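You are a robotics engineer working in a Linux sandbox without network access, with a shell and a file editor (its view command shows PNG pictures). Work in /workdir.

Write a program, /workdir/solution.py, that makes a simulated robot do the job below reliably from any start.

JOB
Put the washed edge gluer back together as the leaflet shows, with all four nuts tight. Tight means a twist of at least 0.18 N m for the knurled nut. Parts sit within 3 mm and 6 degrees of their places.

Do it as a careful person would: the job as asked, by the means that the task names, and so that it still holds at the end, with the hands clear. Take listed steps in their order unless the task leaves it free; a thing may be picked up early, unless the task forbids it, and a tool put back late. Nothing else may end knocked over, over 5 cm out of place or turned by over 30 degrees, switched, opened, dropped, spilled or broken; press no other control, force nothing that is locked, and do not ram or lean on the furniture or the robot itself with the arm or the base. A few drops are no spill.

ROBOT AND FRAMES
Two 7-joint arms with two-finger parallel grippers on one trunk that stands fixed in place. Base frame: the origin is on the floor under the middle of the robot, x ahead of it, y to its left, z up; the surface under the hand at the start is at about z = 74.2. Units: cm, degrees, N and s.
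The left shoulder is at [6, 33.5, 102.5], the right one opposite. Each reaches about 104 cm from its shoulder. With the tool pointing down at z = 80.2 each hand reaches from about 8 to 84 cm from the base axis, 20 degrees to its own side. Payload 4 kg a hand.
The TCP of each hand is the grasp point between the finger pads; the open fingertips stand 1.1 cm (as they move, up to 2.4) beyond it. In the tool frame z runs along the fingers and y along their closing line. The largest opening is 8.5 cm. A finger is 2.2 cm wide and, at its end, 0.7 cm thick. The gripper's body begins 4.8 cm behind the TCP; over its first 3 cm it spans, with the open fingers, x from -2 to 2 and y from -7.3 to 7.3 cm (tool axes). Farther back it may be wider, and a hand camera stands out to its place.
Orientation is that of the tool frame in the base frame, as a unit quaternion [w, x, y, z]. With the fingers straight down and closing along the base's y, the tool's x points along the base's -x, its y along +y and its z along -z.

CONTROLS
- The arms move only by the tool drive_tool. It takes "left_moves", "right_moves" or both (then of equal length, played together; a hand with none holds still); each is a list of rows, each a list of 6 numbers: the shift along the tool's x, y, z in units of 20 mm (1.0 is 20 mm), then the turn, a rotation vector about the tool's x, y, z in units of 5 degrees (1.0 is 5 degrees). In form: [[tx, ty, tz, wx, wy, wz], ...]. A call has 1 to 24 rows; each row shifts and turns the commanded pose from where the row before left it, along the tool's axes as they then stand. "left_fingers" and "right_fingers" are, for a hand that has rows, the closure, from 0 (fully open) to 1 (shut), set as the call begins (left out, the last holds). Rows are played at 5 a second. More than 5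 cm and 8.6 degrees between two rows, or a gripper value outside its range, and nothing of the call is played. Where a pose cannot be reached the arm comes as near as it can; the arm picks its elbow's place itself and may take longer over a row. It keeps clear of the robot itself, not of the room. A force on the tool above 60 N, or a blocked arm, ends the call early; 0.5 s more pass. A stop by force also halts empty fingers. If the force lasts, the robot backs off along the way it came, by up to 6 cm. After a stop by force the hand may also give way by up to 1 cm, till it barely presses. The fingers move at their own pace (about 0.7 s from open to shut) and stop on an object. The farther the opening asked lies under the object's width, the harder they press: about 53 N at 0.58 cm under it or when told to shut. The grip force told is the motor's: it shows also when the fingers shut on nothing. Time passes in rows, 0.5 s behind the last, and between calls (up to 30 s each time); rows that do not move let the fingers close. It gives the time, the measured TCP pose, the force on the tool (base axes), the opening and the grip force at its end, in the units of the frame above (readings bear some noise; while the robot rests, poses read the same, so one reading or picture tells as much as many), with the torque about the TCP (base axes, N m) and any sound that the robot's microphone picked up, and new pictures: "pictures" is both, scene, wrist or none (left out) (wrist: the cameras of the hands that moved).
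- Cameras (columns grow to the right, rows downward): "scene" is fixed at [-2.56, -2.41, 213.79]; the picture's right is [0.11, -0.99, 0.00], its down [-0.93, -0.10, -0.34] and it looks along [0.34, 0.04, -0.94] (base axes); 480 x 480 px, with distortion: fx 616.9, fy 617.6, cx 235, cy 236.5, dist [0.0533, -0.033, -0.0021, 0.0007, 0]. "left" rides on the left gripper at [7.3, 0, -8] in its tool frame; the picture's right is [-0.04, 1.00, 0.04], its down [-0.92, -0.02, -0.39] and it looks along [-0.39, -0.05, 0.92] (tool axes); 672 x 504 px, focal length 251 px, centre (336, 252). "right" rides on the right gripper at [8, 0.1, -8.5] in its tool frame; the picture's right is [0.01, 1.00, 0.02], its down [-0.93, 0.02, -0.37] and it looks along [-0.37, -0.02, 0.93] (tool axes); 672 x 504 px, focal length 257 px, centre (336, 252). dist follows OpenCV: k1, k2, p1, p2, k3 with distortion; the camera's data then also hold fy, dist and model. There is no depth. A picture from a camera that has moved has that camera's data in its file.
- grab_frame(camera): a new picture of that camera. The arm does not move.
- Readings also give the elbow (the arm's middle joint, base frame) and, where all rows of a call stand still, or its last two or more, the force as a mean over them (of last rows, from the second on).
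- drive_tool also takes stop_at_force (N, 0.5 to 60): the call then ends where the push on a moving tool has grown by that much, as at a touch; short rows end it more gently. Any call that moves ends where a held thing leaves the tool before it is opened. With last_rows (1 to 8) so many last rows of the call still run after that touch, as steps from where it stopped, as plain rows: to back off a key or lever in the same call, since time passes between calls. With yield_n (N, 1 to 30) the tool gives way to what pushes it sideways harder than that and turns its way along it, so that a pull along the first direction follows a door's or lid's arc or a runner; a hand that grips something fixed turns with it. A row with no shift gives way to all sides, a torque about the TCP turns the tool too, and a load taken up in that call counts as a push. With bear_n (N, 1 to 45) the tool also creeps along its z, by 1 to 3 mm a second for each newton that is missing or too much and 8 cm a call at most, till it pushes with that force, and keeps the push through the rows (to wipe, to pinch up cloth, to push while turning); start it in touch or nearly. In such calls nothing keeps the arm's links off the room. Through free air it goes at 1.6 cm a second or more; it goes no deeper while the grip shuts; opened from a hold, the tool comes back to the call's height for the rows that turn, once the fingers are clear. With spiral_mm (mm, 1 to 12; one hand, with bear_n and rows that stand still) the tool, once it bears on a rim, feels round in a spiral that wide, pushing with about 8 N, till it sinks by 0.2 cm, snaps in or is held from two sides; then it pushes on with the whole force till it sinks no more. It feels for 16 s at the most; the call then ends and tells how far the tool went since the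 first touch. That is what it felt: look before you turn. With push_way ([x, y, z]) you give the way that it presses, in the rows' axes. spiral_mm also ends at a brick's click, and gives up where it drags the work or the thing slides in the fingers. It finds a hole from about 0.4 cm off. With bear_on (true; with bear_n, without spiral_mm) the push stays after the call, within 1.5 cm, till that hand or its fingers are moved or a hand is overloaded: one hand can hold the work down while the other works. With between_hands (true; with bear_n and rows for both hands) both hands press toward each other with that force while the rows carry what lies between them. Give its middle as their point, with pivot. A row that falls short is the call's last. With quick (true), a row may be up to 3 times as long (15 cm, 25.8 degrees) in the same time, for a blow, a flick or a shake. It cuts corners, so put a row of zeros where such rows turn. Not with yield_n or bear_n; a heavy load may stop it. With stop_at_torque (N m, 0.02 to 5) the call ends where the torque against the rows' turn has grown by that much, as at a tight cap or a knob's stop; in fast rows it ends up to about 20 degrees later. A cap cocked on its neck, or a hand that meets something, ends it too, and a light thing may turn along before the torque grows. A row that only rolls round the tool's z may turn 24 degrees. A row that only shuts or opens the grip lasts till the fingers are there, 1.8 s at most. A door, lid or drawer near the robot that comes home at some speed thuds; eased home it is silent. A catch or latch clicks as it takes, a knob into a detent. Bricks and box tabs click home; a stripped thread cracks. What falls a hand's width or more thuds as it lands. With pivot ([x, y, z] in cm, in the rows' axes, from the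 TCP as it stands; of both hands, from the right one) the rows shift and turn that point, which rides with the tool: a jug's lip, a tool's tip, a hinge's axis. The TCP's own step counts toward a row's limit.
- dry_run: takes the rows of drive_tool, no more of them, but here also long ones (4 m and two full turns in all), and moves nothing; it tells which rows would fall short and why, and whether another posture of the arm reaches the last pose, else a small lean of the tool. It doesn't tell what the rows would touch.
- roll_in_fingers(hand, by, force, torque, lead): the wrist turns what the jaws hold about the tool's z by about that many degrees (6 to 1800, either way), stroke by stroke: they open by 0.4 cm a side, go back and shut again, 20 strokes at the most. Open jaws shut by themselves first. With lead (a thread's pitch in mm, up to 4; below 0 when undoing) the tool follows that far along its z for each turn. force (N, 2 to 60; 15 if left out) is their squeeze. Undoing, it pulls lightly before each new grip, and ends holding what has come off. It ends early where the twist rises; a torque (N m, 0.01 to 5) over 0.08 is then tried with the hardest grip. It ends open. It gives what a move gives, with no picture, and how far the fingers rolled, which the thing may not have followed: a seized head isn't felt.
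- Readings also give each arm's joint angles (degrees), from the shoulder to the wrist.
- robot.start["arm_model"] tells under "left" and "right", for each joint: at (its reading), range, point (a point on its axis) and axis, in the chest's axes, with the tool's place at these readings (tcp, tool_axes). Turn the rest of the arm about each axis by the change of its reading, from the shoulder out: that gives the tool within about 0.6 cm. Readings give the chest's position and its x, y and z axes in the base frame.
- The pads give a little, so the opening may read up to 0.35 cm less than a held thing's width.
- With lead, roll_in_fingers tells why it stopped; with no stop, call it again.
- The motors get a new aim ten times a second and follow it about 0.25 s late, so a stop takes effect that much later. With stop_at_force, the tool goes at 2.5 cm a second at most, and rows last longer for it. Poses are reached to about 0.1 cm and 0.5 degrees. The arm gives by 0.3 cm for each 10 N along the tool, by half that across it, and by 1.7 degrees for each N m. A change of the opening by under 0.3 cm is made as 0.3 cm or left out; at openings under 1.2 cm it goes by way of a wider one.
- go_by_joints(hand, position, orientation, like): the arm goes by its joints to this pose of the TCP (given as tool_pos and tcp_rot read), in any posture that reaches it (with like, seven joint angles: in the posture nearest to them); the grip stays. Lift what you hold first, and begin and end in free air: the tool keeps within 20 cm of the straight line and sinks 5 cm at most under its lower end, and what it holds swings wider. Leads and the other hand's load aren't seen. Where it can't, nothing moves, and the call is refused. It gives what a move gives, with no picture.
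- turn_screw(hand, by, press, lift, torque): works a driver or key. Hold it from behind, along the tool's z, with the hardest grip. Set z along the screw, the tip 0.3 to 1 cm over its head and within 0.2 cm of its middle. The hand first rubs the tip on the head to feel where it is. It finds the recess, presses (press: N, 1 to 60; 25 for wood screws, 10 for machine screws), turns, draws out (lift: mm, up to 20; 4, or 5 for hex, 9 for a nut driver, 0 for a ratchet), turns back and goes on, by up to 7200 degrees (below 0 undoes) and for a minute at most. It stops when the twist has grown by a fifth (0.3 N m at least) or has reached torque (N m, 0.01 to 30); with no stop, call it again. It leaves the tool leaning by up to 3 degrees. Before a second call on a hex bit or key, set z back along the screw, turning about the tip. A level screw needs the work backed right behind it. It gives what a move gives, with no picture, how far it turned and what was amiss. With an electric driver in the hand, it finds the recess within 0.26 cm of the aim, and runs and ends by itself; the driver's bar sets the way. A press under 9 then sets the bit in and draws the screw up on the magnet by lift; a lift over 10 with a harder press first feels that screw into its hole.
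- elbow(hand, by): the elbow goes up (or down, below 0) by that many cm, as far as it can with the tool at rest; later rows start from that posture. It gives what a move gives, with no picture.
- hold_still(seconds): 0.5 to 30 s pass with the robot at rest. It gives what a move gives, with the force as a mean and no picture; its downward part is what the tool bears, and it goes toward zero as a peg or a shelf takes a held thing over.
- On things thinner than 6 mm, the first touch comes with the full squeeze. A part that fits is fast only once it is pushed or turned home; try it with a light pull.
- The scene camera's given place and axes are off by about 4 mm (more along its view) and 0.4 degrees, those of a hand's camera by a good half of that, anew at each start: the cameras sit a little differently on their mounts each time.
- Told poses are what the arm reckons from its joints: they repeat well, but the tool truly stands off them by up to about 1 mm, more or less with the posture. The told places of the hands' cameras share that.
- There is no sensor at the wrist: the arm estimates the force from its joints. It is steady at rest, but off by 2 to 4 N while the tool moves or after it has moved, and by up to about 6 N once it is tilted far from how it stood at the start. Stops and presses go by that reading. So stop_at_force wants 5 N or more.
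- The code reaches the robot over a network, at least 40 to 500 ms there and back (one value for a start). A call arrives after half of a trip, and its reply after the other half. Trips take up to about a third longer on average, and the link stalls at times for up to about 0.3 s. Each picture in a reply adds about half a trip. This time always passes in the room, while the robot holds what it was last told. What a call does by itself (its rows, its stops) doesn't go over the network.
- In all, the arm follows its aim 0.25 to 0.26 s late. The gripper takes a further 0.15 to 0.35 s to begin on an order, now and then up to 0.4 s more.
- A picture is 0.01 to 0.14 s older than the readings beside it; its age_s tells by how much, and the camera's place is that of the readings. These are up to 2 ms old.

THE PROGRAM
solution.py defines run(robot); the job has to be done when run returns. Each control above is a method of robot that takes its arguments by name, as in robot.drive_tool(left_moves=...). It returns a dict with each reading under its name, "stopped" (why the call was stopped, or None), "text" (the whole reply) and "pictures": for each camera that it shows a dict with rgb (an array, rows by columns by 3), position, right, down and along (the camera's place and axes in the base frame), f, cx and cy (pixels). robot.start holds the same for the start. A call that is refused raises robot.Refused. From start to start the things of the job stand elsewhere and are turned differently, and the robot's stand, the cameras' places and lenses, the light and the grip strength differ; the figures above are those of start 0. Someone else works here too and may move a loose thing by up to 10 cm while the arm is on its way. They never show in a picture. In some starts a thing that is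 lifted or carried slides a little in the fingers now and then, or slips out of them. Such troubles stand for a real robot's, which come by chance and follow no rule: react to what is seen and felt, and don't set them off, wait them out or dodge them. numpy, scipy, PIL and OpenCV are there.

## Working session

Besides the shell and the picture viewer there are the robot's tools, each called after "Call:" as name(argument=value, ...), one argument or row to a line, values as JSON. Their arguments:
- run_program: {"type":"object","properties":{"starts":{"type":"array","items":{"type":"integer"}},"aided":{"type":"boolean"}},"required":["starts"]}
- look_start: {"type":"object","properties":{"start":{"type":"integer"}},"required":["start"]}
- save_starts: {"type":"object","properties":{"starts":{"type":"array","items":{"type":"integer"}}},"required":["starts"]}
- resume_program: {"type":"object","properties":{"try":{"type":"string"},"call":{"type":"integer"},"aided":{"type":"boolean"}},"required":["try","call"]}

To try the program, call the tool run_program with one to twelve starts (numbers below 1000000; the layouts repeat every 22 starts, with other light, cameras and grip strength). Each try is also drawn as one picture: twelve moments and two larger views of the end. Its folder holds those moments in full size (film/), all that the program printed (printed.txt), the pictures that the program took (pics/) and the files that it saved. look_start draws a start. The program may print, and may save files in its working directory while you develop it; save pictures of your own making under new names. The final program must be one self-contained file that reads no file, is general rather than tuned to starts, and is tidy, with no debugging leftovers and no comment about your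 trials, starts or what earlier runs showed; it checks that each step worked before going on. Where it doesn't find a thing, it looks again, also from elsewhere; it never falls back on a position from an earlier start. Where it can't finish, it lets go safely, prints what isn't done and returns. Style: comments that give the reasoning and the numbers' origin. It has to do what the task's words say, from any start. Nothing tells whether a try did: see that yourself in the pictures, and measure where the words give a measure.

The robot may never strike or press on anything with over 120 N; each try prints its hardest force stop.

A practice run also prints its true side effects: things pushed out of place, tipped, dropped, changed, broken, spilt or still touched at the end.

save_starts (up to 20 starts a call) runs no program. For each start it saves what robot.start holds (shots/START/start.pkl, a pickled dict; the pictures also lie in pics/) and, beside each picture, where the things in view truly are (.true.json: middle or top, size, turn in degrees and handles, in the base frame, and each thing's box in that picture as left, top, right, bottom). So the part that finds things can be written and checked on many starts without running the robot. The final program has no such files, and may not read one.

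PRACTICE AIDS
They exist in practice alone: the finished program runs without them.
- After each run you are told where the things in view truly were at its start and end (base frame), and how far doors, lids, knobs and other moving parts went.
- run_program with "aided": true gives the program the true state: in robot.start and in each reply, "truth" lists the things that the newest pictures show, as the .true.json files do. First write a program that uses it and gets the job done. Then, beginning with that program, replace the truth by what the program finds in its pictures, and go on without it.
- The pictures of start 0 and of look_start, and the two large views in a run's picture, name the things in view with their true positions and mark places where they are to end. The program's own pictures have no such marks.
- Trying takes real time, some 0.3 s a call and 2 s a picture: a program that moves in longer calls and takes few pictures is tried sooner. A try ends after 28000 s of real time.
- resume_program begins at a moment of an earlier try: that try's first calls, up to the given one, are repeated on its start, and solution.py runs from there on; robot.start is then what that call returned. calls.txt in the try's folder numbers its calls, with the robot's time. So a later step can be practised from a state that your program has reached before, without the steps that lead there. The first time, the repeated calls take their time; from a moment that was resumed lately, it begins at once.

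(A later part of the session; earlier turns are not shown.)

```bash
cd /workdir && wc -l src/*.py && cat src/10_geom.py src/20_shapes.py
```

```text
   70 src/10_geom.py
  210 src/20_shapes.py
  157 src/30_kinds.py
  363 src/40_vision.py
  147 src/50_arm.py
  145 src/60_world.py
   96 src/70_plan.py
  315 src/80_job.py
    2 src/90_run.py
 1505 total
import dataclasses
import functools
import itertools

import cv2
import numpy as np
from scipy import ndimage
from scipy.spatial.transform import Rotation

# ----------------------------------------------------------------------------------------------
# Poses: 4 x 4 matrices, lengths in cm, angles in degrees
# ----------------------------------------------------------------------------------------------
X, Y, Z = np.eye(3)


def turn(vector):
    return Rotation.from_rotvec(vector, degrees=True).as_matrix()


def turn_vector(matrix):
    return Rotation.from_matrix(matrix).as_rotvec(degrees=True)


def pose(position=(0, 0, 0), rotation=np.eye(3)):
    matrix = np.eye(4)
    matrix[:3, :3], matrix[:3, 3] = rotation, position
    return matrix


def spun(vector):
    return pose(rotation=turn(vector))


def inverse(matrix):
    return pose(-matrix[:3, :3].T @ matrix[:3, 3], matrix[:3, :3].T)


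def apply(matrix, points):
    return np.asarray(points, float) @ matrix[:3, :3].T + matrix[:3, 3]


def raised(matrix, height):
    return pose(height * Z) @ matrix


def backed(tool, distance):
    return tool @ pose(-distance * Z)


def unit(vectors):
    return vectors / np.maximum(np.linalg.norm(vectors, axis=-1, keepdims=True), 1e-9)


def wrap(angle):
    return (angle + 180) % 360 - 180


def heading(vector):
    return np.degrees(np.arctan2(vector[1], vector[0]))


def angle_between(a, b):
    return np.degrees(np.arccos(np.clip(unit(a) @ unit(b), -1, 1)))


def gap(a, b):
    """Distance and angle between two poses."""
    return np.linalg.norm(a[:3, 3] - b[:3, 3]), np.linalg.norm(turn_vector(a[:3, :3].T @ b[:3, :3]))


# ----------------------------------------------------------------------------------------------
# Shapes. The gluer's measures were triangulated from hand-camera pictures and are given for a
# base plate of 17 x 21 cm; all parts share one scale factor, which is measured on the frame.
# ----------------------------------------------------------------------------------------------
class Shape:
    """A thing as boxes and rods, which hide and collide, and as points along its sharp edges."""

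    def __init__(self, scale=1.0, step=0.16):
        self.scale, self.step = scale, step
        self.boxes, self.rods, self.paints = [], [], []
        self.points, self.tangents = np.zeros((0, 3)), np.zeros((0, 3))

    def _add(self, points, tangents):
        self.points = np.vstack([self.points, points * self.scale])
        self.tangents = np.vstack([self.tangents, np.broadcast_to(tangents, points.shape)])

    def _along(self, length, least=1):
        count = max(least, int(length / self.step))
        return (np.arange(count)[:, None] + 0.5) / count

    def line(self, start, end):
        way = np.subtract(end, start, dtype=float)
        self._add(start + way * self._along(np.linalg.norm(way)), unit(way))
        return self

    def ring(self, axis, centre, radius, arc=(0, 360)):
        start, end = np.radians(arc)
        angle = start + (end - start) * self._along((end - start) * radius, 16)
        u, v = np.eye(3)[(axis + 1) % 3], np.eye(3)[(axis + 2) % 3]
        self._add(centre + radius * (np.cos(angle) * u + np.sin(angle) * v), np.cos(angle) * v - np.sin(angle) * u)
        return self

    def box(self, xs, ys, zs, edges=True):
        spans = np.sort([xs, ys, zs]).astype(float)
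        self.boxes.append(spans.T * self.scale)
        for axis in range(3 * edges):
            for a, b in itertools.product(spans[(axis + 1) % 3], spans[(axis + 2) % 3]):
                self.line(*(np.roll([end, a, b], axis) for end in spans[axis]))
        return self

    def rod(self, axis, centre, radius, span, rims=(0, 1)):
        self.rods.append((axis, np.multiply(centre, self.scale), radius * self.scale, np.multiply(span, self.scale)))
        for end in rims:
            self.ring(axis, centre + np.eye(3)[axis] * span[end], radius)
        return self

    def groove(self, xs, z, arc, radius=0.56):
        """A half-round seat for a roller's shaft, across a face at height z."""
        x, y, height = (self.points / self.scale).T
        keep = (x < min(xs) - 0.01) | (x > max(xs) + 0.01) | (np.hypot(y, height - z) > radius)
        self.points, self.tangents = self.points[keep], self.tangents[keep]
        for x, y in zip(xs, (-radius, radius)):
            self.ring(0, (x, 0, z), radius, arc).line((xs[0], y, z), (xs[1], y, z))
        return self

    def paint(self, colour, xs, ys, zs):
        """Marks a block inside the thing whose picture must have this colour."""
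        self.paints.append((colour, np.transpose([xs, ys, zs]) * self.scale))
        return self

    def outline(self, eye):
        """The edge points that can be seen from eye, with their directions."""
        points, tangents = [self.points], [self.tangents]
        for axis, centre, radius, span in self.rods:
            way = np.eye(3)[axis]
            out = (eye - centre) * (1 - way)
            cosine = min(radius / max(np.linalg.norm(out), 1e-6), 1.0)
            along = span[0] + (span[1] - span[0]) * self._along(span[1] - span[0])
            for side in (-1, 1):
                limb = cosine * unit(out) + side * np.sqrt(1 - cosine ** 2) * np.cross(way, unit(out))
                points.append(centre + radius * limb + along * way)
                tangents.append(np.broadcast_to(way, points[-1].shape))
        points, tangents = np.vstack(points), np.vstack(tangents)
        seen = ~self.hides(points, eye, -0.02)
        return points[seen], tangents[seen]

    def hides(self, points, eye, margin):
        """Which points have the shape, grown by margin, between them and eye."""
        ray = eye - points
        ray[np.abs(ray) < 1e-9] = 1e-9
        hidden = np.zeros(len(points), bool)
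        for low, high in self.boxes:
            a, b = (low - margin - points) / ray, (high + margin - points) / ray
            hidden |= np.minimum(a, b).max(1).clip(0) < np.maximum(a, b).min(1).clip(None, 1)
        for axis, centre, radius, span in self.rods:
            start, way = np.delete(points - centre, axis, 1), np.delete(ray, axis, 1)
            square, half = (way ** 2).sum(1), (start * way).sum(1)
            root = np.sqrt((half ** 2 - square * ((start ** 2).sum(1) - (radius + margin) ** 2)).clip(0))
            ends = (span + [-margin, margin] - points[:, [axis]]) / ray[:, [axis]]
            hidden |= (np.maximum((-half - root) / square, ends.min(1)).clip(0)
                       < np.minimum((root - half) / square, ends.max(1)).clip(None, 1))
        return hidden

    def distance(self, points):
        """About how far each point lies outside the shape; below 0 inside."""
        found = [np.maximum(low - points, points - high).max(1) for low, high in self.boxes]
        for axis, centre, radius, span in self.rods:
            across = np.linalg.norm(np.delete(points - centre, axis, 1), axis=1) - radius
            found.append(np.max([across, span[0] - points[:, axis], points[:, axis] - span[1]], axis=0))
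        return np.min(found, axis=0)


def both(half):
    return -half, half


def lattice(low, high, step):
    axes = [np.linspace(a, b, int(np.ceil((b - a) / step)) + 1) for a, b in zip(low, high)]
    return np.stack(np.meshgrid(*axes, indexing="ij"), -1).reshape(-1, len(axes))


def finger_tip(width):
    """How far the fingertips stand beyond the TCP: they swing on 5.75 cm links, from 1.1 cm when open."""
    return np.sqrt(5.75 ** 2 - (width / 2 - 0.55) ** 2) - 3.3


@functools.lru_cache(None)
def gripper_shape(width, with_camera=False):
    shape, half, tip = Shape(step=0.35), width / 2, finger_tip(width)
    for side in (-1, 1):
        # Pad, finger, knuckle and links as (half breadth, inner y, outer y, z from, z to).
        for x, inner, outer, low, high in ((1.1, half, half + 0.72, tip - 3.75, tip),
                                           (0.8, half, half + 1.35, tip - 4.2, tip - 0.55),
                                           (1.4, half, half + 3.1, tip - 6.0, tip - 4.1),
                                           (2.0, 0.5, half + 3.7, -7.0, tip - 6.0)):
            shape.box(both(x), (side * inner, side * outer), (low, high))
    shape.box(both(2.0), both(max(6.4, half + 3)), (-9.5, -6.0))
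    if with_camera:
        shape.box((-5.3, 4.6), both(4.6), (-20, -8.2)).box((4.6, 10.2), both(2.0), (-20, -6.8))
        shape.rod(2, 0 * Z, 7.5, (-38, -22))
    return shape


def pads_shape(width):
    """The edges of the open finger pads that the hand's own camera sees."""
    shape = Shape(step=0.1)
    for side in (-1, 1):
        inner, outer = side * (width / 2 + 0.01), side * (width / 2 + 0.74)
        shape.line((1.02, outer, -2.4), (1.02, outer, 0.7)).line((-1.08, inner, -2), (-1.08, inner, 0.7))
        shape.line((-0.7, inner, 1.1), (0.7, inner, 1.1))
        shape.line((1.02, inner + side * 0.2, -2.57), (1.02, outer - side * 0.1, -2.57))
    return shape


# The frame's axes: x along the rollers toward the handwheel, y from the feed table to the
# delivery table, z up from the bench.
PLATE_TOP, CHEEK_TOP, PEDESTAL_TOP, POCKET_FLOOR, STUD_TOP = 1.33, 5.05, 6.31, 4.54, 10.86
STUD_X, STUD_Y, PIN_X, PIN_YS, WIPER_Y = 6.3, 2.6, -1.9, (6.31, 8.81), 3.35
FEED_PIN_TOP, DELIVERY_PIN_TOP = 8.38, 7.11
THREAD_PITCH = 1.25  # mm


@functools.lru_cache(2)
def frame_shape(scale):
    shape = Shape(scale, 0.25).box(both(8.5), both(10.5), (0, PLATE_TOP))
    for side, pin_top in ((-1, FEED_PIN_TOP), (1, DELIVERY_PIN_TOP)):
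        cheek, pocket = (side * 5.52, side * 7.08), (side * 4.23, side * 5.0)
        shape.box(cheek, both(3.48), (PLATE_TOP, CHEEK_TOP)).groove(cheek, CHEEK_TOP, (180, 360))
        for end in (-1, 1):
            stud = np.array([side * STUD_X, end * STUD_Y, 0])
            shape.rod(2, stud, 0.28, (CHEEK_TOP, STUD_TOP - 0.15), rims=[0])
            shape.ring(2, stud + STUD_TOP * Z, 0.2).ring(2, stud + 9.82 * Z, 0.29)
            shape.box((side * 2.31, side * 3.3), (end * 2.97, end * 3.5), (PLATE_TOP, 1.9))
        shape.box((side * 3.87, side * 4.42), both(1.2), (PLATE_TOP, 1.9))
        # The wiper's pocket: a post, the two prongs of its fork and an end stop.
        shape.box(pocket, (2.3, 4.4), (PLATE_TOP, POCKET_FLOOR), edges=False)
        shape.box(pocket, (2.3, 2.57), (PLATE_TOP, 5.46)).box(pocket, (4.13, 4.4), (PLATE_TOP, 5.46))
        shape.box((side * 5.11, side * 5.43), (3.65, 4.4), (PLATE_TOP, 5.46))
        shape.box((side * 1.94, -side * 2.44), (side * 5.57, side * 9.57), (PLATE_TOP, PEDESTAL_TOP))
        for y in PIN_YS:
            pin = np.array([PIN_X, side * y, 0])
            shape.rod(2, pin, 0.22, (PEDESTAL_TOP, pin_top - 0.1), rims=[0]).ring(2, pin + pin_top * Z, 0.12)
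    return shape.paint("green", both(8.5), both(10.5), (1, PLATE_TOP))


def cradle_shape(scale):
    """The wooden rest on which, or in which, the rollers may lie."""
    shape = Shape(scale, 0.25).box(both(6.2), both(5.2), (-1.76, -1.26))
    for side in (-1, 1):
        shape.box(both(6.2), (side * 3.92, side * 4.72), (-1.26, 1.76))
    return shape.paint("wood", both(6.2), both(4.9), both(1.5))


def drilled_bar(scale, size, holes, radius, colour):
    half = np.divide(size, 2)
    shape = Shape(scale).box(*map(both, half)).paint(colour, *map(both, half))
    for (x, y), z in itertools.product(holes, both(half[2])):
        shape.ring(2, (x, y, z), radius)
    return shape


def pan_shape(scale):
    shape = Shape(scale).box(both(3.6), both(2.7), (-1.5, -1.3), edges=False)
    for side in (-1, 1):
        shape.box((side * 3.5, side * 3.8), both(2.7), (-1.5, 1.43), edges=False)
        shape.box(both(3.6), (side * 2.6, side * 2.9), (-1.5, 1.43), edges=False)
        # Only the straight stretches of rim and foot: the corners are round.
        for x, y, z in ((3.81, 2.91, 1.43), (3.5, 2.6, 1.43), (3.8, 2.9, -1.37)):
            shape.line((side * x, -2.4, z), (side * x, 2.4, z)).line((-3.3, side * y, z), (3.3, side * y, z))
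    return shape.paint("grey", both(3.75), both(2.85), both(1.5))


def roller_shape(scale, radius, colour):
    centre = np.zeros(3)
    shape = Shape(scale).rod(0, centre, radius, both(2.96)).rod(0, centre, 0.45, both(7.5))
    for side in (-1, 1):
        shape.rod(0, centre, 0.7, np.sort([side * 5.12, side * 5.28]))
    return shape.paint(colour, both(2.8), both(0.95 * radius), both(0.3 * radius))
```

```bash
cd /workdir && cat src/30_kinds.py
```

```text
# ----------------------------------------------------------------------------------------------
# The parts, in the leaflet's order
# ----------------------------------------------------------------------------------------------
@dataclasses.dataclass(eq=False)
class Kind:
    """One sort of part. Its origin is its body's middle; seated, its axes are the frame's."""

    name: str
    shape: Shape
    size: np.ndarray  # of the body that the fingers take
    seats: np.ndarray  # where the origin belongs, one row for each part of this sort
    grips: list  # (axis that the fingers close along, point for the fingertips) that fit at the seat
    entry: float  # how far above its seat the part first meets the gluer
    same: list  # the turns that leave it as it was
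    round_axis: int = None  # any turn about this axis leaves it as it was, too

    @property
    def rolls(self):
        return self.round_axis == 0

    @property
    def screws(self):
        return self.round_axis == 2

    def free(self, spread):
        """The spread of a fit in the part's own axes, without the turn that cannot be seen."""
        return [0 if index - 3 == self.round_axis else value for index, value in enumerate(spread)]

    def contains(self, where, point):
        return (np.abs(apply(inverse(where), point)) < self.size / 2 + 0.3).all()

    def symmetries(self):
        spins = [0 * Z] if self.round_axis is None else np.outer(range(0, 360, 15), np.eye(3)[self.round_axis])
        return np.array([same @ spun(spin) for same in self.same for spin in spins])

    def ways(self, where):
        """All poses in which the part takes up the same space as in this one."""
        return where @ self.symmetries

    def look_alikes(self):
        """The turns that leave its outline nearly as it was."""
        turns = Rotation.create_group("O").as_rotvec(degrees=True)
        return [vector for vector in turns if np.abs(np.abs(turn(vector)) @ self.size - self.size).max() < 0.7]

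    @property
    def hover(self):
        """How far above its seat the part is well clear of the whole gluer."""
        return (STUD_TOP + 2.5) * self.shape.scale - self.seats[0, 2] + self.size[2] / 2

    def rests(self):
        """Its poses on a surface at height 0: upright, then on each other face that makes a difference."""
        rests, faces = [], []
        for vector in [0 * X] if self.rolls else [0 * X, 180 * X, 90 * X, -90 * X, 90 * Y, -90 * Y]:
            up = turn(vector)[2]
            if not any(np.allclose(up, face, atol=0.01) for face in faces):
                rests.append(pose(np.abs(up) @ self.size / 2 * Z, turn(vector)))
                faces += [way[2, :3] for way in self.ways(rests[-1])]
        return rests

    def holds(self, leans):
        """(tool pose in the part's axes, width) for each grip, camera side and lean."""
        holds = []
        for (axis, point), side, lean in itertools.product(self.grips, (0, 180), leans):
            # The 2.2 cm wide fingertip's lower corner stays at the grip's depth.
            tip = tool_down(point + 1.1 * abs(np.sin(np.radians(lean))) * Z, side + 90 * (1 - axis), lean)
            holds.append((tip @ pose(-finger_tip(self.size[axis]) * Z), self.size[axis]))
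        return holds

    def all_round_holds(self):
        """The same from all sides, for a part that is only to be moved or turned over."""
        holds = []
        for axis, angle, side in itertools.product(np.flatnonzero(self.size < WIDEST), range(0, 360, 18), (1, -1)):
            closing = side * np.eye(3)[axis]
            along = (turn(angle * closing) @ np.roll(closing, 1)).round(9)
            across = np.cross(closing, along)
            # The fingertip goes up to 1 cm past the middle, but its corners stay 2 mm short of the far faces.
            tip = np.sign(along) * np.minimum(self.size / 2 - 0.2 - 1.1 * np.abs(across), np.abs(along))
            spare = (self.size / 2 - 1.2) @ (np.abs(across) == 1)
            for shift in (0, -spare, spare) if spare > 1 else [0]:
                tool = pose(tip + shift * across, np.c_[across, closing, along])
                holds.append((tool @ pose(-finger_tip(self.size[axis]) * Z), self.size[axis]))
        return holds

    def turns_from_upright(self, rest):
        """How many quarter turns about the fingers' closing line it takes to stand the part upright."""
        up = np.abs(rest[2, :3]).argmax()
        if up == 2:
            return 0 if rest[2, 2] > 0 else 2
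        return 1 if self.size[1 - up] < WIDEST else 2


@dataclasses.dataclass(eq=False)
class Part:
    kind: Kind
    pose: np.ndarray = None  # in the base frame, while it lies loose and its place is known
    seat: np.ndarray = None  # in the frame's axes, once it is fitted
    last_seen: np.ndarray = None  # where to look first for a part that is lost

    def lose(self, point):
        self.pose, self.seat, self.last_seen = None, None, point


def make_kinds(scale):
    def kind(name, shape, size, seats, grips, entry, same=(), round_axis=None):
        return Kind(name, shape, np.multiply(size, scale), np.multiply(seats, scale),
                    [(axis, np.multiply(point, scale)) for axis, point in grips], entry * scale,
                    [np.eye(4)] + [spun(180 * axis) for axis in same], round_axis)

    block, cap, nut, guide = (1.6, 7, 3.67), (1.6, 7, 1.4), (2.6, 2.6, 1.2), (1.4, 4.8, 1.8)
    feed, delivery, wiper = (5.6, 7.6, 0.8), (5.6, 8.4, 0.8), (10, 0.96, 1.6)
    block_top = CHEEK_TOP + block[2]
    cap_top = block_top + cap[2]
    stud_holes, pins = [(0, y) for y in both(STUD_Y)], np.mean(PIN_YS)
    drum_ends = 0, (0, 0, 0.65)  # just above the shaft; for a roller that lies against a wall
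    centre, above, below = np.zeros(3), (180, 360), (0, 180)

    glue_roller = roller_shape(scale, 2.2, "grey").rod(0, centre, 0.88, (7.5, 8.1)).rod(0, centre, 2.54, (8.1, 8.94))
    glue_roller.paint("dark", (8.1, 9.0), both(2.3), both(1.0))
    wiper_shape = drilled_bar(scale, wiper, [], 0, "blue").box(both(3.0), (-1.07, -0.48), (-0.8, -0.6))
    block_shape = drilled_bar(scale, block, stud_holes, 0.34, "bronze")
    block_shape.groove(both(0.8), block[2] / 2, above).groove(both(0.8), -block[2] / 2, below)
    # Black looks half a pixel thinner than it is.
    cap_shape = drilled_bar(scale, np.subtract(cap, 0.04), stud_holes, 0.34, "dark").groove(both(0.78), -0.68, below)
    nut_shape = Shape(scale, 0.1).rod(2, centre, 1.26, (-0.35, 0.54)).rod(2, centre, 0.8, (-0.58, -0.35))
    nut_shape.ring(2, 0.55 * Z, 0.36).ring(2, -0.59 * Z, 0.36).paint("brass", both(1.1), both(1.1), both(0.6))

    return [
        kind("glue pan", pan_shape(scale), (7.6, 5.8, 3), [(0, 0, PLATE_TOP + 1.5)],
             [(1, (x, 0, -0.3)) for x in (0, -1.6, 1.6)], 0.7, [Z]),
        # The fingertips end 0.55 cm under the drum's axis, just short of the pan's rim.
        kind("glue roller", glue_roller, (6, 4.4, 4.4), [(0, 0, CHEEK_TOP)],
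             [(1, (x, 0, -0.55)) for x in (0.7, 2.0, -0.8)] + [drum_ends], 1.5, round_axis=0),
        # Its lip lies against the drum, which leaves room for a finger only beyond the drum's ends.
        kind("glue wiper", wiper_shape, wiper, [(0, WIPER_Y, POCKET_FLOOR + 0.8)],
             [(1, (x, 0, 0.2)) for x in both(4.1)], 1.2),
        # Taken by its sides, the fingertips have to stay above the handwheel, 1.1 cm under the block's top.
        kind("bearing block", block_shape, block, [(x, 0, CHEEK_TOP + block[2] / 2) for x in both(STUD_X)],
             [(1, (0, 0, -0.45)), (0, (0, 0, 0.85))], STUD_TOP - CHEEK_TOP, [X, Y, Z]),
        kind("pressure roller", roller_shape(scale, 1.38, "red"), (6, 2.8, 2.8), [(0, 0, block_top)],
             [(1, (x, 0, -0.85)) for x in (0, -1.8, 1.8)] + [drum_ends], 0.9, [Z], round_axis=0),
        # Taken by its sides, the fingers have to pass beside the shaft that the cap covers.
        kind("bearing cap", cap_shape, cap, [(x, 0, block_top + cap[2] / 2) for x in both(STUD_X)],
             [(1, (0, 0, -0.48)), *((0, (0, y, -0.48)) for y in both(2.1))], STUD_TOP - block_top, [Z]),
        kind("knurled nut", nut_shape, nut, [(x, y, cap_top + 0.6) for x in both(STUD_X) for y in both(STUD_Y)],
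             [(1, (0, 0, -0.38))], STUD_TOP - cap_top, round_axis=2),
        # The tables are taken outward of their middles, away from the nuts.
        kind("delivery table", drilled_bar(scale, delivery, [(PIN_X, y - 6.61) for y in PIN_YS], 0.27, "yellow"),
             delivery, [(0, 6.61, PEDESTAL_TOP + 0.4)], [(0, (0, y, -0.24)) for y in (0.5, 2.5)], 1.0),
        kind("feed table", drilled_bar(scale, feed, [(PIN_X, 6.2 - y) for y in PIN_YS], 0.27, "grey"),
             feed, [(0, -6.2, PEDESTAL_TOP + 0.4)], [(0, (0, y, -0.24)) for y in (-0.8, -2.5)], FEED_PIN_TOP - PEDESTAL_TOP),
        kind("side guide", drilled_bar(scale, guide, [(0, y - pins) for y in PIN_YS], 0.27, "orange"),
             guide, [(PIN_X, -pins, PEDESTAL_TOP + 1.7)], [(axis, (0, 0, -0.6)) for axis in (1, 0)],
             FEED_PIN_TOP - PEDESTAL_TOP - 0.8, [X, Y, Z]),
    ]
```

```bash
cd /workdir && cat src/80_job.py src/90_run.py
```

```text
# ----------------------------------------------------------------------------------------------
# The job
# ----------------------------------------------------------------------------------------------
class Job:
    TRIES = 10  # for each part

    def __init__(self, robot):
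        self.robot, self.world = robot, World()
        self.arms = [Arm(robot, "left"), Arm(robot, "right")]
        self.surveys = 0
        self.held = None  # the transfer that is under way

    # Moving about and looking

    @property
    def high(self):
        """Height for travel: a part that hangs 5 cm under the TCP still clears a bottle."""
        return self.world.bench + 26

    def park(self, arm):
        rest = tool_down((31, 39 * arm.side, self.high + 3), 0)
        if gap(arm.tool, rest)[0] > 5:
            arm.travel(rest, self.high)

    def go(self, arm, tool):
        self.park(self.arms[arm is self.arms[0]])
        if not arm.travel(tool, self.high):
            raise Trouble(arm.reading["stopped"])

    def view_from(self, arm, tool):
        self.go(arm, tool)
        return arm.look()

    def survey(self):
        """Pictures of the whole bench, each time from somewhat other places; the obstacles are mapped anew."""
        world, views = self.world, []
        shift = 3 * np.sin(2.0 * self.surveys)
        self.surveys += 1
        for arm in self.arms[::-1]:
            for x, y, lean in ((48, 38, 0), (64, 36, 10), (63, 12, 10), (47, 12, 0), (31, 12, 0), (31, 39, 0)):
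                views.append(self.view_from(arm, tool_down((x + shift, arm.side * (y - abs(shift)), self.high + 3), 0, lean)))
            if arm.camera.bench is None:
                arm.camera.bench = bench_colour(views[-6:], world.bench)
        world.find_frame(views)
        for arm in self.arms:
            views += self.frame_views(arm)
        if not world.kinds:
            self.calibrate(views)
            world.find_parts(world.parts, views, *AREA, any_face=False)
        world.find_cradle(views)
        world.relief = Relief(views, (*AREA[0], world.bench), (*AREA[1], world.bench + 22), world.things())
        return views

    def frame_views(self, arm):
        """Three close pictures of the gluer from different sides."""
        centre, views = self.world.frame[:3, 3], []
        for side, lean in ((110, -10), (0, 10), (-110, -10)):
            side += heading(centre - arm.joints.shoulder)
            tool = arm.nearest(tool_down(centre + 19 * Z - turn(side * Z) @ (2 * X), side, lean))
            if views:
                arm.swing(tool)
            else:
                self.go(arm, tool)
            views.append(arm.look())
        return views

    def calibrate(self, views):
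        world = self.world
        frames, scales = zip(*(calibrate(arm.camera, [view for view in views if view.camera is arm.camera],
                                         world.frame, world.scale) for arm in self.arms))
        world.frame = pose(np.mean(frames, axis=0)[:3, 3], turn(heading(frames[0][:3, 0]) * Z))
        world.scale, world.bench = np.mean(scales), world.frame[2, 3]
        world.kinds = make_kinds(world.scale)
        world.parts = [Part(kind) for kind in world.kinds for _ in kind.seats]
        log("frame", world.frame, [str(round(s, 4)) for s in scales])

    def views_over(self, point):
        """Three pictures from above of all that lies within 20 cm of the point."""
        arm = arm_for(self.arms, point)
        x, y = np.clip(point[:2], (34, -33), (66, 38))
        return [self.view_from(arm, tool_down((x + ahead, y + aside, self.high), 0, lean))
                for ahead, aside, lean in ((1, 8, 0), (-11, 0, 12), (-1, -8, 0))]

    def views_round(self, point):
        """Pictures of the point from three sides, from as near as there is room for the hand."""
        arm, views = arm_for(self.arms, point), []
        arm.set_fingers(OPEN)
        for side in (0, 120, 240):
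            tools = (arm.nearest(tool_down(point + height * Z + turn((side + more) * Z) @ (4 * X), side + more))
                     for height in (9, 14, 19, 24) for more in (0, -30, 30))
            tool = next((tool for tool in tools if pose_cost(self.world, arm, raised(tool, -2), OPEN, 2, self.world.things()) < 20), None)
            if tool is not None:
                views.append(self.view_from(arm, tool))
        return views

    def look_for(self, part):
        """Looks near where the part was lost, then over the whole bench; then from close by, to see how it lies."""
        world, kind = self.world, part.kind
        for near in ([] if part.last_seen is None else [part.last_seen[:2]]) + [None]:
            views, area = (self.survey(), AREA) if near is None else (self.views_over(near), (near - 22, near + 22))
            world.find_parts([part], views, *area, any_face=True)
            guess, part.pose = part.pose, None
            if guess is None:
                if near is not None and np.linalg.norm(near - world.frame[:2, 3]) < 25:
                    views += self.frame_views(arm_for(self.arms, world.frame[:3, 3]))
                guess = world.find_tumbled(part, views, *area)[1]
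            if guess is not None:
                point, others = guess[:3, 3], world.things()
                views = self.views_round(point) + nearest_views(views, point, 2)
                where = way_round(kind, guess, views, others, kind.look_alikes(), [0.5] * 3 + [5] * 3)
                if likeness(kind.shape, where, views, others) < 0.85:
                    guess = best([(likeness(kind.shape, where, views, others), where),
                                  world.find_tumbled(part, views, point[:2] - 8, point[:2] + 8)])[1]
                    where = way_round(kind, guess, views, others, kind.look_alikes(), [0.5] * 3 + [5] * 3)
                log("inspect", kind.name, likeness(kind.shape, where, views, others), where, "vs truth", versus(kind, where), show=(kind.shape, where, views[0], others))
                if likeness(kind.shape, where, views, others) > SURE - 0.05:
                    part.pose = world.settled(kind, where)
                    return
        raise Trouble(f"the {kind.name} is not in sight")

    # Taking a part and putting it down

    def take(self, transfer):
        """Looks at the part from close by, grips it and lifts it."""
        arm, part, kind = transfer.arm, transfer.part, transfer.part.kind
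        arm.set_fingers(transfer.width + TAKE_GAP)
        views, others = [self.view_from(arm, backed(transfer.start @ transfer.hold, LOOK_RISE))], self.world.things(but=part)
        where = fit(kind.shape, transfer.start, views, [1, 1, 0, 0, 0, 0 if kind.screws else 5], others=others)
        log("take", kind.name, arm.hand, "moved", gap(where, transfer.start), "like", likeness(kind.shape, where, views, others), "vs truth", versus(kind, where), show=(kind.shape, where, views[0]))
        part.lose(where[:3, 3])
        if likeness(kind.shape, where, views, others) < SURE - 0.1:
            raise Trouble(f"the {kind.name} is no longer where it was")
        if len(kind.symmetries) == 1 and gap(where, way_round(kind, where, views, others, [0 * Z, 180 * Z], [0.2, 0.2, 0, 0, 0, 1]))[1] > 90:
            raise Trouble(f"the {kind.name} lies the other way round")
        grip = where @ transfer.hold
        arm.move((backed(grip, 5), SLOW))
        arm.move((backed(grip, 4), FEEL), (grip, FEEL), stop_at_force=TOUCH)
        log(" down", (arm.tool - grip)[:3, 3])
        if gap(arm.tool, grip)[0] > 0.25:
            self.world.snags.append(grip)
            raise Trouble(f"the fingers did not get round the {kind.name}")
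        arm.set_fingers(0)
        transfer.hold = inverse(where) @ arm.tool
        log(" width", arm.width, transfer.width, arm.reading[f"{arm.hand}_gripper_force"])
        seen = self.held_pose(transfer, arm.look(), [4, 0, 0, 0, 0, 0])
        if seen is None or gap(seen, where)[0] > 0.5:
            self.let_go(transfer)
            raise Trouble(f"the fingers missed the {kind.name}")
        self.held = transfer
        if not arm.move((raised(arm.tool, 1.5), FEEL), (arm.nearest(raised(arm.tool, LOOK_RISE)), 2 * SLOW)):
            raise Trouble(f"the {kind.name} did not come up")
        log(" lifted", arm.reading[f"{arm.hand}_wrist_force"])

    @staticmethod
    def held_pose(transfer, view, spread):
        """The pose of the part between the fingers, or None if it is not there."""
        arm, shape = transfer.arm, transfer.part.kind.shape
        expected, pads, found = arm.tool @ inverse(transfer.hold), arm.tool @ pose(1.5 * Z), []
        # One picture tells depth poorly, so a shift in it is read as a slide along the fingers,
        # which a touch makes good anyway, unless a slide across them fits clearly better.
        tight, loose = [0.02, 0.04, 0.1, 0.2, 0.4, 0.4], [0.2, 0.05, 0.2, 0.3, 3, 0.5]
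        for wide, narrow, doubt in ((0, tight, 0), ([0, 0, spread[2], 0, 0, 0], tight, 0.05), (spread, loose, 0.15)):
            where = fit(shape, search(shape, expected, [view], wide, axes=pads), [view], narrow, axes=pads)
            found.append((edge_support(shape, where, [view]) - doubt, where))
        where = best(found)[1]
        log(" held", ["kept", "SUNK", "SLID"][int(np.argmax([f[0] for f in found]))], (inverse(pads) @ where @ inverse(expected) @ pads)[:3, 3], gap(where, expected)[1], [f[0] for f in found], "like", likeness(shape, where, [view]), "w", arm.width - transfer.width, "vs truth", versus(transfer.part.kind, where), show=(shape, where, view))
        return where if abs(arm.width - transfer.width) < 0.35 and likeness(shape, where, [view]) > 0.4 else None

    def set_down(self, transfer):
        """Lowers the held part onto the bench and lets go."""
        arm, tool = transfer.arm, transfer.goal @ transfer.hold
        self.go(arm, raised(tool, LOOK_RISE))
        arm.move((raised(tool, 0.8), FEEL), (raised(tool, -0.8), CREEP), stop_at_force=TOUCH)
        self.let_go(transfer)

    def let_go(self, transfer):
        arm = transfer.arm
        arm.set_fingers(max(arm.width, transfer.width) + RELEASE_GAP)
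        transfer.part.lose(arm.tool[:3, 3])
        self.held = None
        arm.move((backed(arm.tool, 3), FEEL), (arm.nearest(raised(backed(arm.tool, 3), LOOK_RISE - 3)), 2 * SLOW))

    def free_hands(self):
        """After trouble: sets down on bare bench what is still held, and lifts the hands."""
        if self.held:
            transfer, arm, part = self.held, self.held.arm, self.held.part
            arm.drive(np.zeros((3, 6)))
            if arm.width < 0.5:
                part.lose(arm.tool[:3, 3])
                self.held = None
            else:
                places = [place @ part.kind.rests()[0] for place in self.world.bare_places(part)]
                transfer.goal = cheapest_way(self.world, part, arm, places + [transfer.start], transfer.hold,
                                             transfer.width + RELEASE_GAP, LOOK_RISE, np.inf)[1]
                self.set_down(transfer)
        for arm in self.arms:
            arm.rise(self.high)

    # Fitting a part

    def aim(self, transfer, seat):
        """The tool's pose that seats the held part. Part and frame are measured in one picture, so its errors cancel."""
        arm, kind, view = transfer.arm, transfer.part.kind, transfer.arm.look()
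        # The flat pads leave the part free only to slide between them and to turn about their normal.
        held = self.held_pose(transfer, view, [1.2, 0, 1.0, 0, 18, 0])
        if held is None or kind.screws and angle_between(held[:3, 2], -arm.tool[:3, 2]) > 5:
            raise Trouble(f"the {kind.name} has slipped")
        transfer.hold = inverse(held) @ arm.tool
        frame = self.world.frame_as_seen([view], [(kind.shape, held)])
        if frame is None:
            self.free_hands()
            self.survey()
            raise Trouble("the gluer has been moved")
        return frame @ seat @ transfer.hold

    def seat(self, transfer):
        """Lowers the held part into its seat and lets go."""
        arm, kind = transfer.arm, transfer.part.kind
        seat = inverse(self.world.frame) @ transfer.goal
        self.go(arm, raised(transfer.goal @ transfer.hold, kind.hover))
        for _ in range(3):
            home = self.aim(transfer, seat)
            # The second move starts from the measured pose and so makes good what the first one missed.
            if arm.move((raised(home, kind.hover - 0.5), FEEL), (raised(home, kind.entry + 0.8), FEEL), stop_at_force=TOUCH):
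                entered = max(kind.entry - 1.5, 0.4)
                arm.move((raised(home, kind.entry + 0.3), FEEL), (raised(home, entered), CREEP),
                         (raised(home, 0.4), FEEL), (raised(home, -0.3), CREEP), stop_at_force=TOUCH)
            log(" seated", (arm.tool - home)[:3, 3], arm.reading[f"{arm.hand}_wrist_force"])
            left = (arm.tool - home)[2, 3]
            if kind.screws and left < kind.entry + 0.5:
                if self.screw_on(transfer, home):
                    break
                self.let_go(transfer)
                raise Trouble("a nut did not come tight")
            if 0.35 < left < kind.entry + 0.5:
                arm.feel_in()
                log(" FELT", (arm.tool - home)[:3, 3], arm.reading[f"{arm.hand}_wrist_force"], {k: v for k, v in arm.reading.items() if k not in self.robot.start and "mean" not in k})
            if (arm.tool - home)[2, 3] < 0.35:
                break
            arm.move((raised(arm.tool, kind.hover - (arm.tool - home)[2, 3]), FEEL))
        else:
            raise Trouble(f"the {kind.name} does not go into its seat")
        self.let_go(transfer)
        views = [arm.look()]
        arm.move((arm.nearest(raised(arm.tool @ pose(-12 * X), self.high - arm.tool[2, 3])), FAST))
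        transfer.part.seat = seat
        self.check(transfer.part, arm, views + [arm.look()])

    def screw_on(self, transfer, home):
        """Runs the nut down and tightens it. Tells whether it came tight."""
        arm, stops, misses, snug = transfer.arm, 0, 0, False
        # The thread is 6 to 7 turns long. The last twist is twice the 0.18 N m asked for, since the
        # torque reading is off by up to 0.15 N m; slick pads may slip short of that, so three stops do as well.
        for _ in range(14):
            arm.reading = self.robot.roll_in_fingers(hand=arm.hand, by=90 if snug else 540, torque=0.38 if snug else 0.25,
                                                     lead=THREAD_PITCH * self.world.scale)
            log(" roll", (arm.tool - home)[:3, 3], arm.reading["fingers rolled"], snug)
            why = arm.reading["stopped"] or ""
            stops, misses = stops + ("twist" in why), misses + ("nothing" in why)
            if misses == 2 or stops == 3 or snug and "twist" in why:
                return "twist" in why
            if "nothing" in why:
                arm.set_fingers(transfer.width + RELEASE_GAP)
            snug = "twist" in why
            # The hand creeps as it rolls, so the open fingers are set back onto the stud's axis, deep round the nut.
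            arm.move((tool_down(home[:3, 3] + (0.05 if snug else 0.15) * Z, heading(arm.tool[:3, 0])), CREEP), stop_at_force=TOUCH)
        return False

    def check(self, part, arm, views):
        """Makes sure by pictures that the part sits in its seat; if not, it counts as loose again."""
        world, kind = self.world, part.kind
        for closer in (False, True):
            views = views + self.frame_views(arm) if closer else views
            frame = world.frame_as_seen(views)
            if frame is None:
                continue
            home, others = frame @ part.seat, [(frame_shape(world.scale), frame)] + world.fitted(frame, but=part)
            where = fit(kind.shape, home, views, kind.free([0.3, 0.3, 0.3, 3, 3, 3]), (8, 6, 4, 3, 2, 2), others, home)
            distance, angle = gap(where, home)
            log(" check", "AGAIN" if closer else "", (inverse(frame) @ where - part.seat)[:3, 3], angle, likeness(kind.shape, where, views, others), "vs truth", versus(kind, where), show=(kind.shape, where, views[0], others))
            if distance < 0.27 and angle < 5 and likeness(kind.shape, where, views, others) > 0.55:
                return
        part.lose(home[:3, 3])
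        if likeness(kind.shape, where, views, others) > SURE:
            part.pose = where
        raise Trouble(f"the {kind.name} does not sit right")

    def fit_part(self, part):
        for _ in range(self.TRIES):
            try:
                self.free_hands()
                checkpoint(self)
                if part.pose is None:
                    self.look_for(part)
                transfer = next_transfer(self.world, self.arms, part)
                log("plan", part.kind.name, transfer.cost, transfer.arm.hand, transfer.hold, "" if transfer.to_seat else ["DETOUR", transfer.goal])
                self.take(transfer)
                if not transfer.to_seat:
                    self.set_down(transfer)
                    continue
                return self.seat(transfer)
            except (Trouble, self.robot.Refused) as trouble:
                log("TROUBLE", trouble)
        raise Trouble(f"the {part.kind.name} could not be fitted")

    def assemble(self):
        if not self.world.kinds:
            self.survey()
        for part in self.world.parts:
            if part.seat is None:
                self.fit_part(part)
        for arm in self.arms:
            self.park(arm)


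def run(robot):
    Job(robot).assemble()
```

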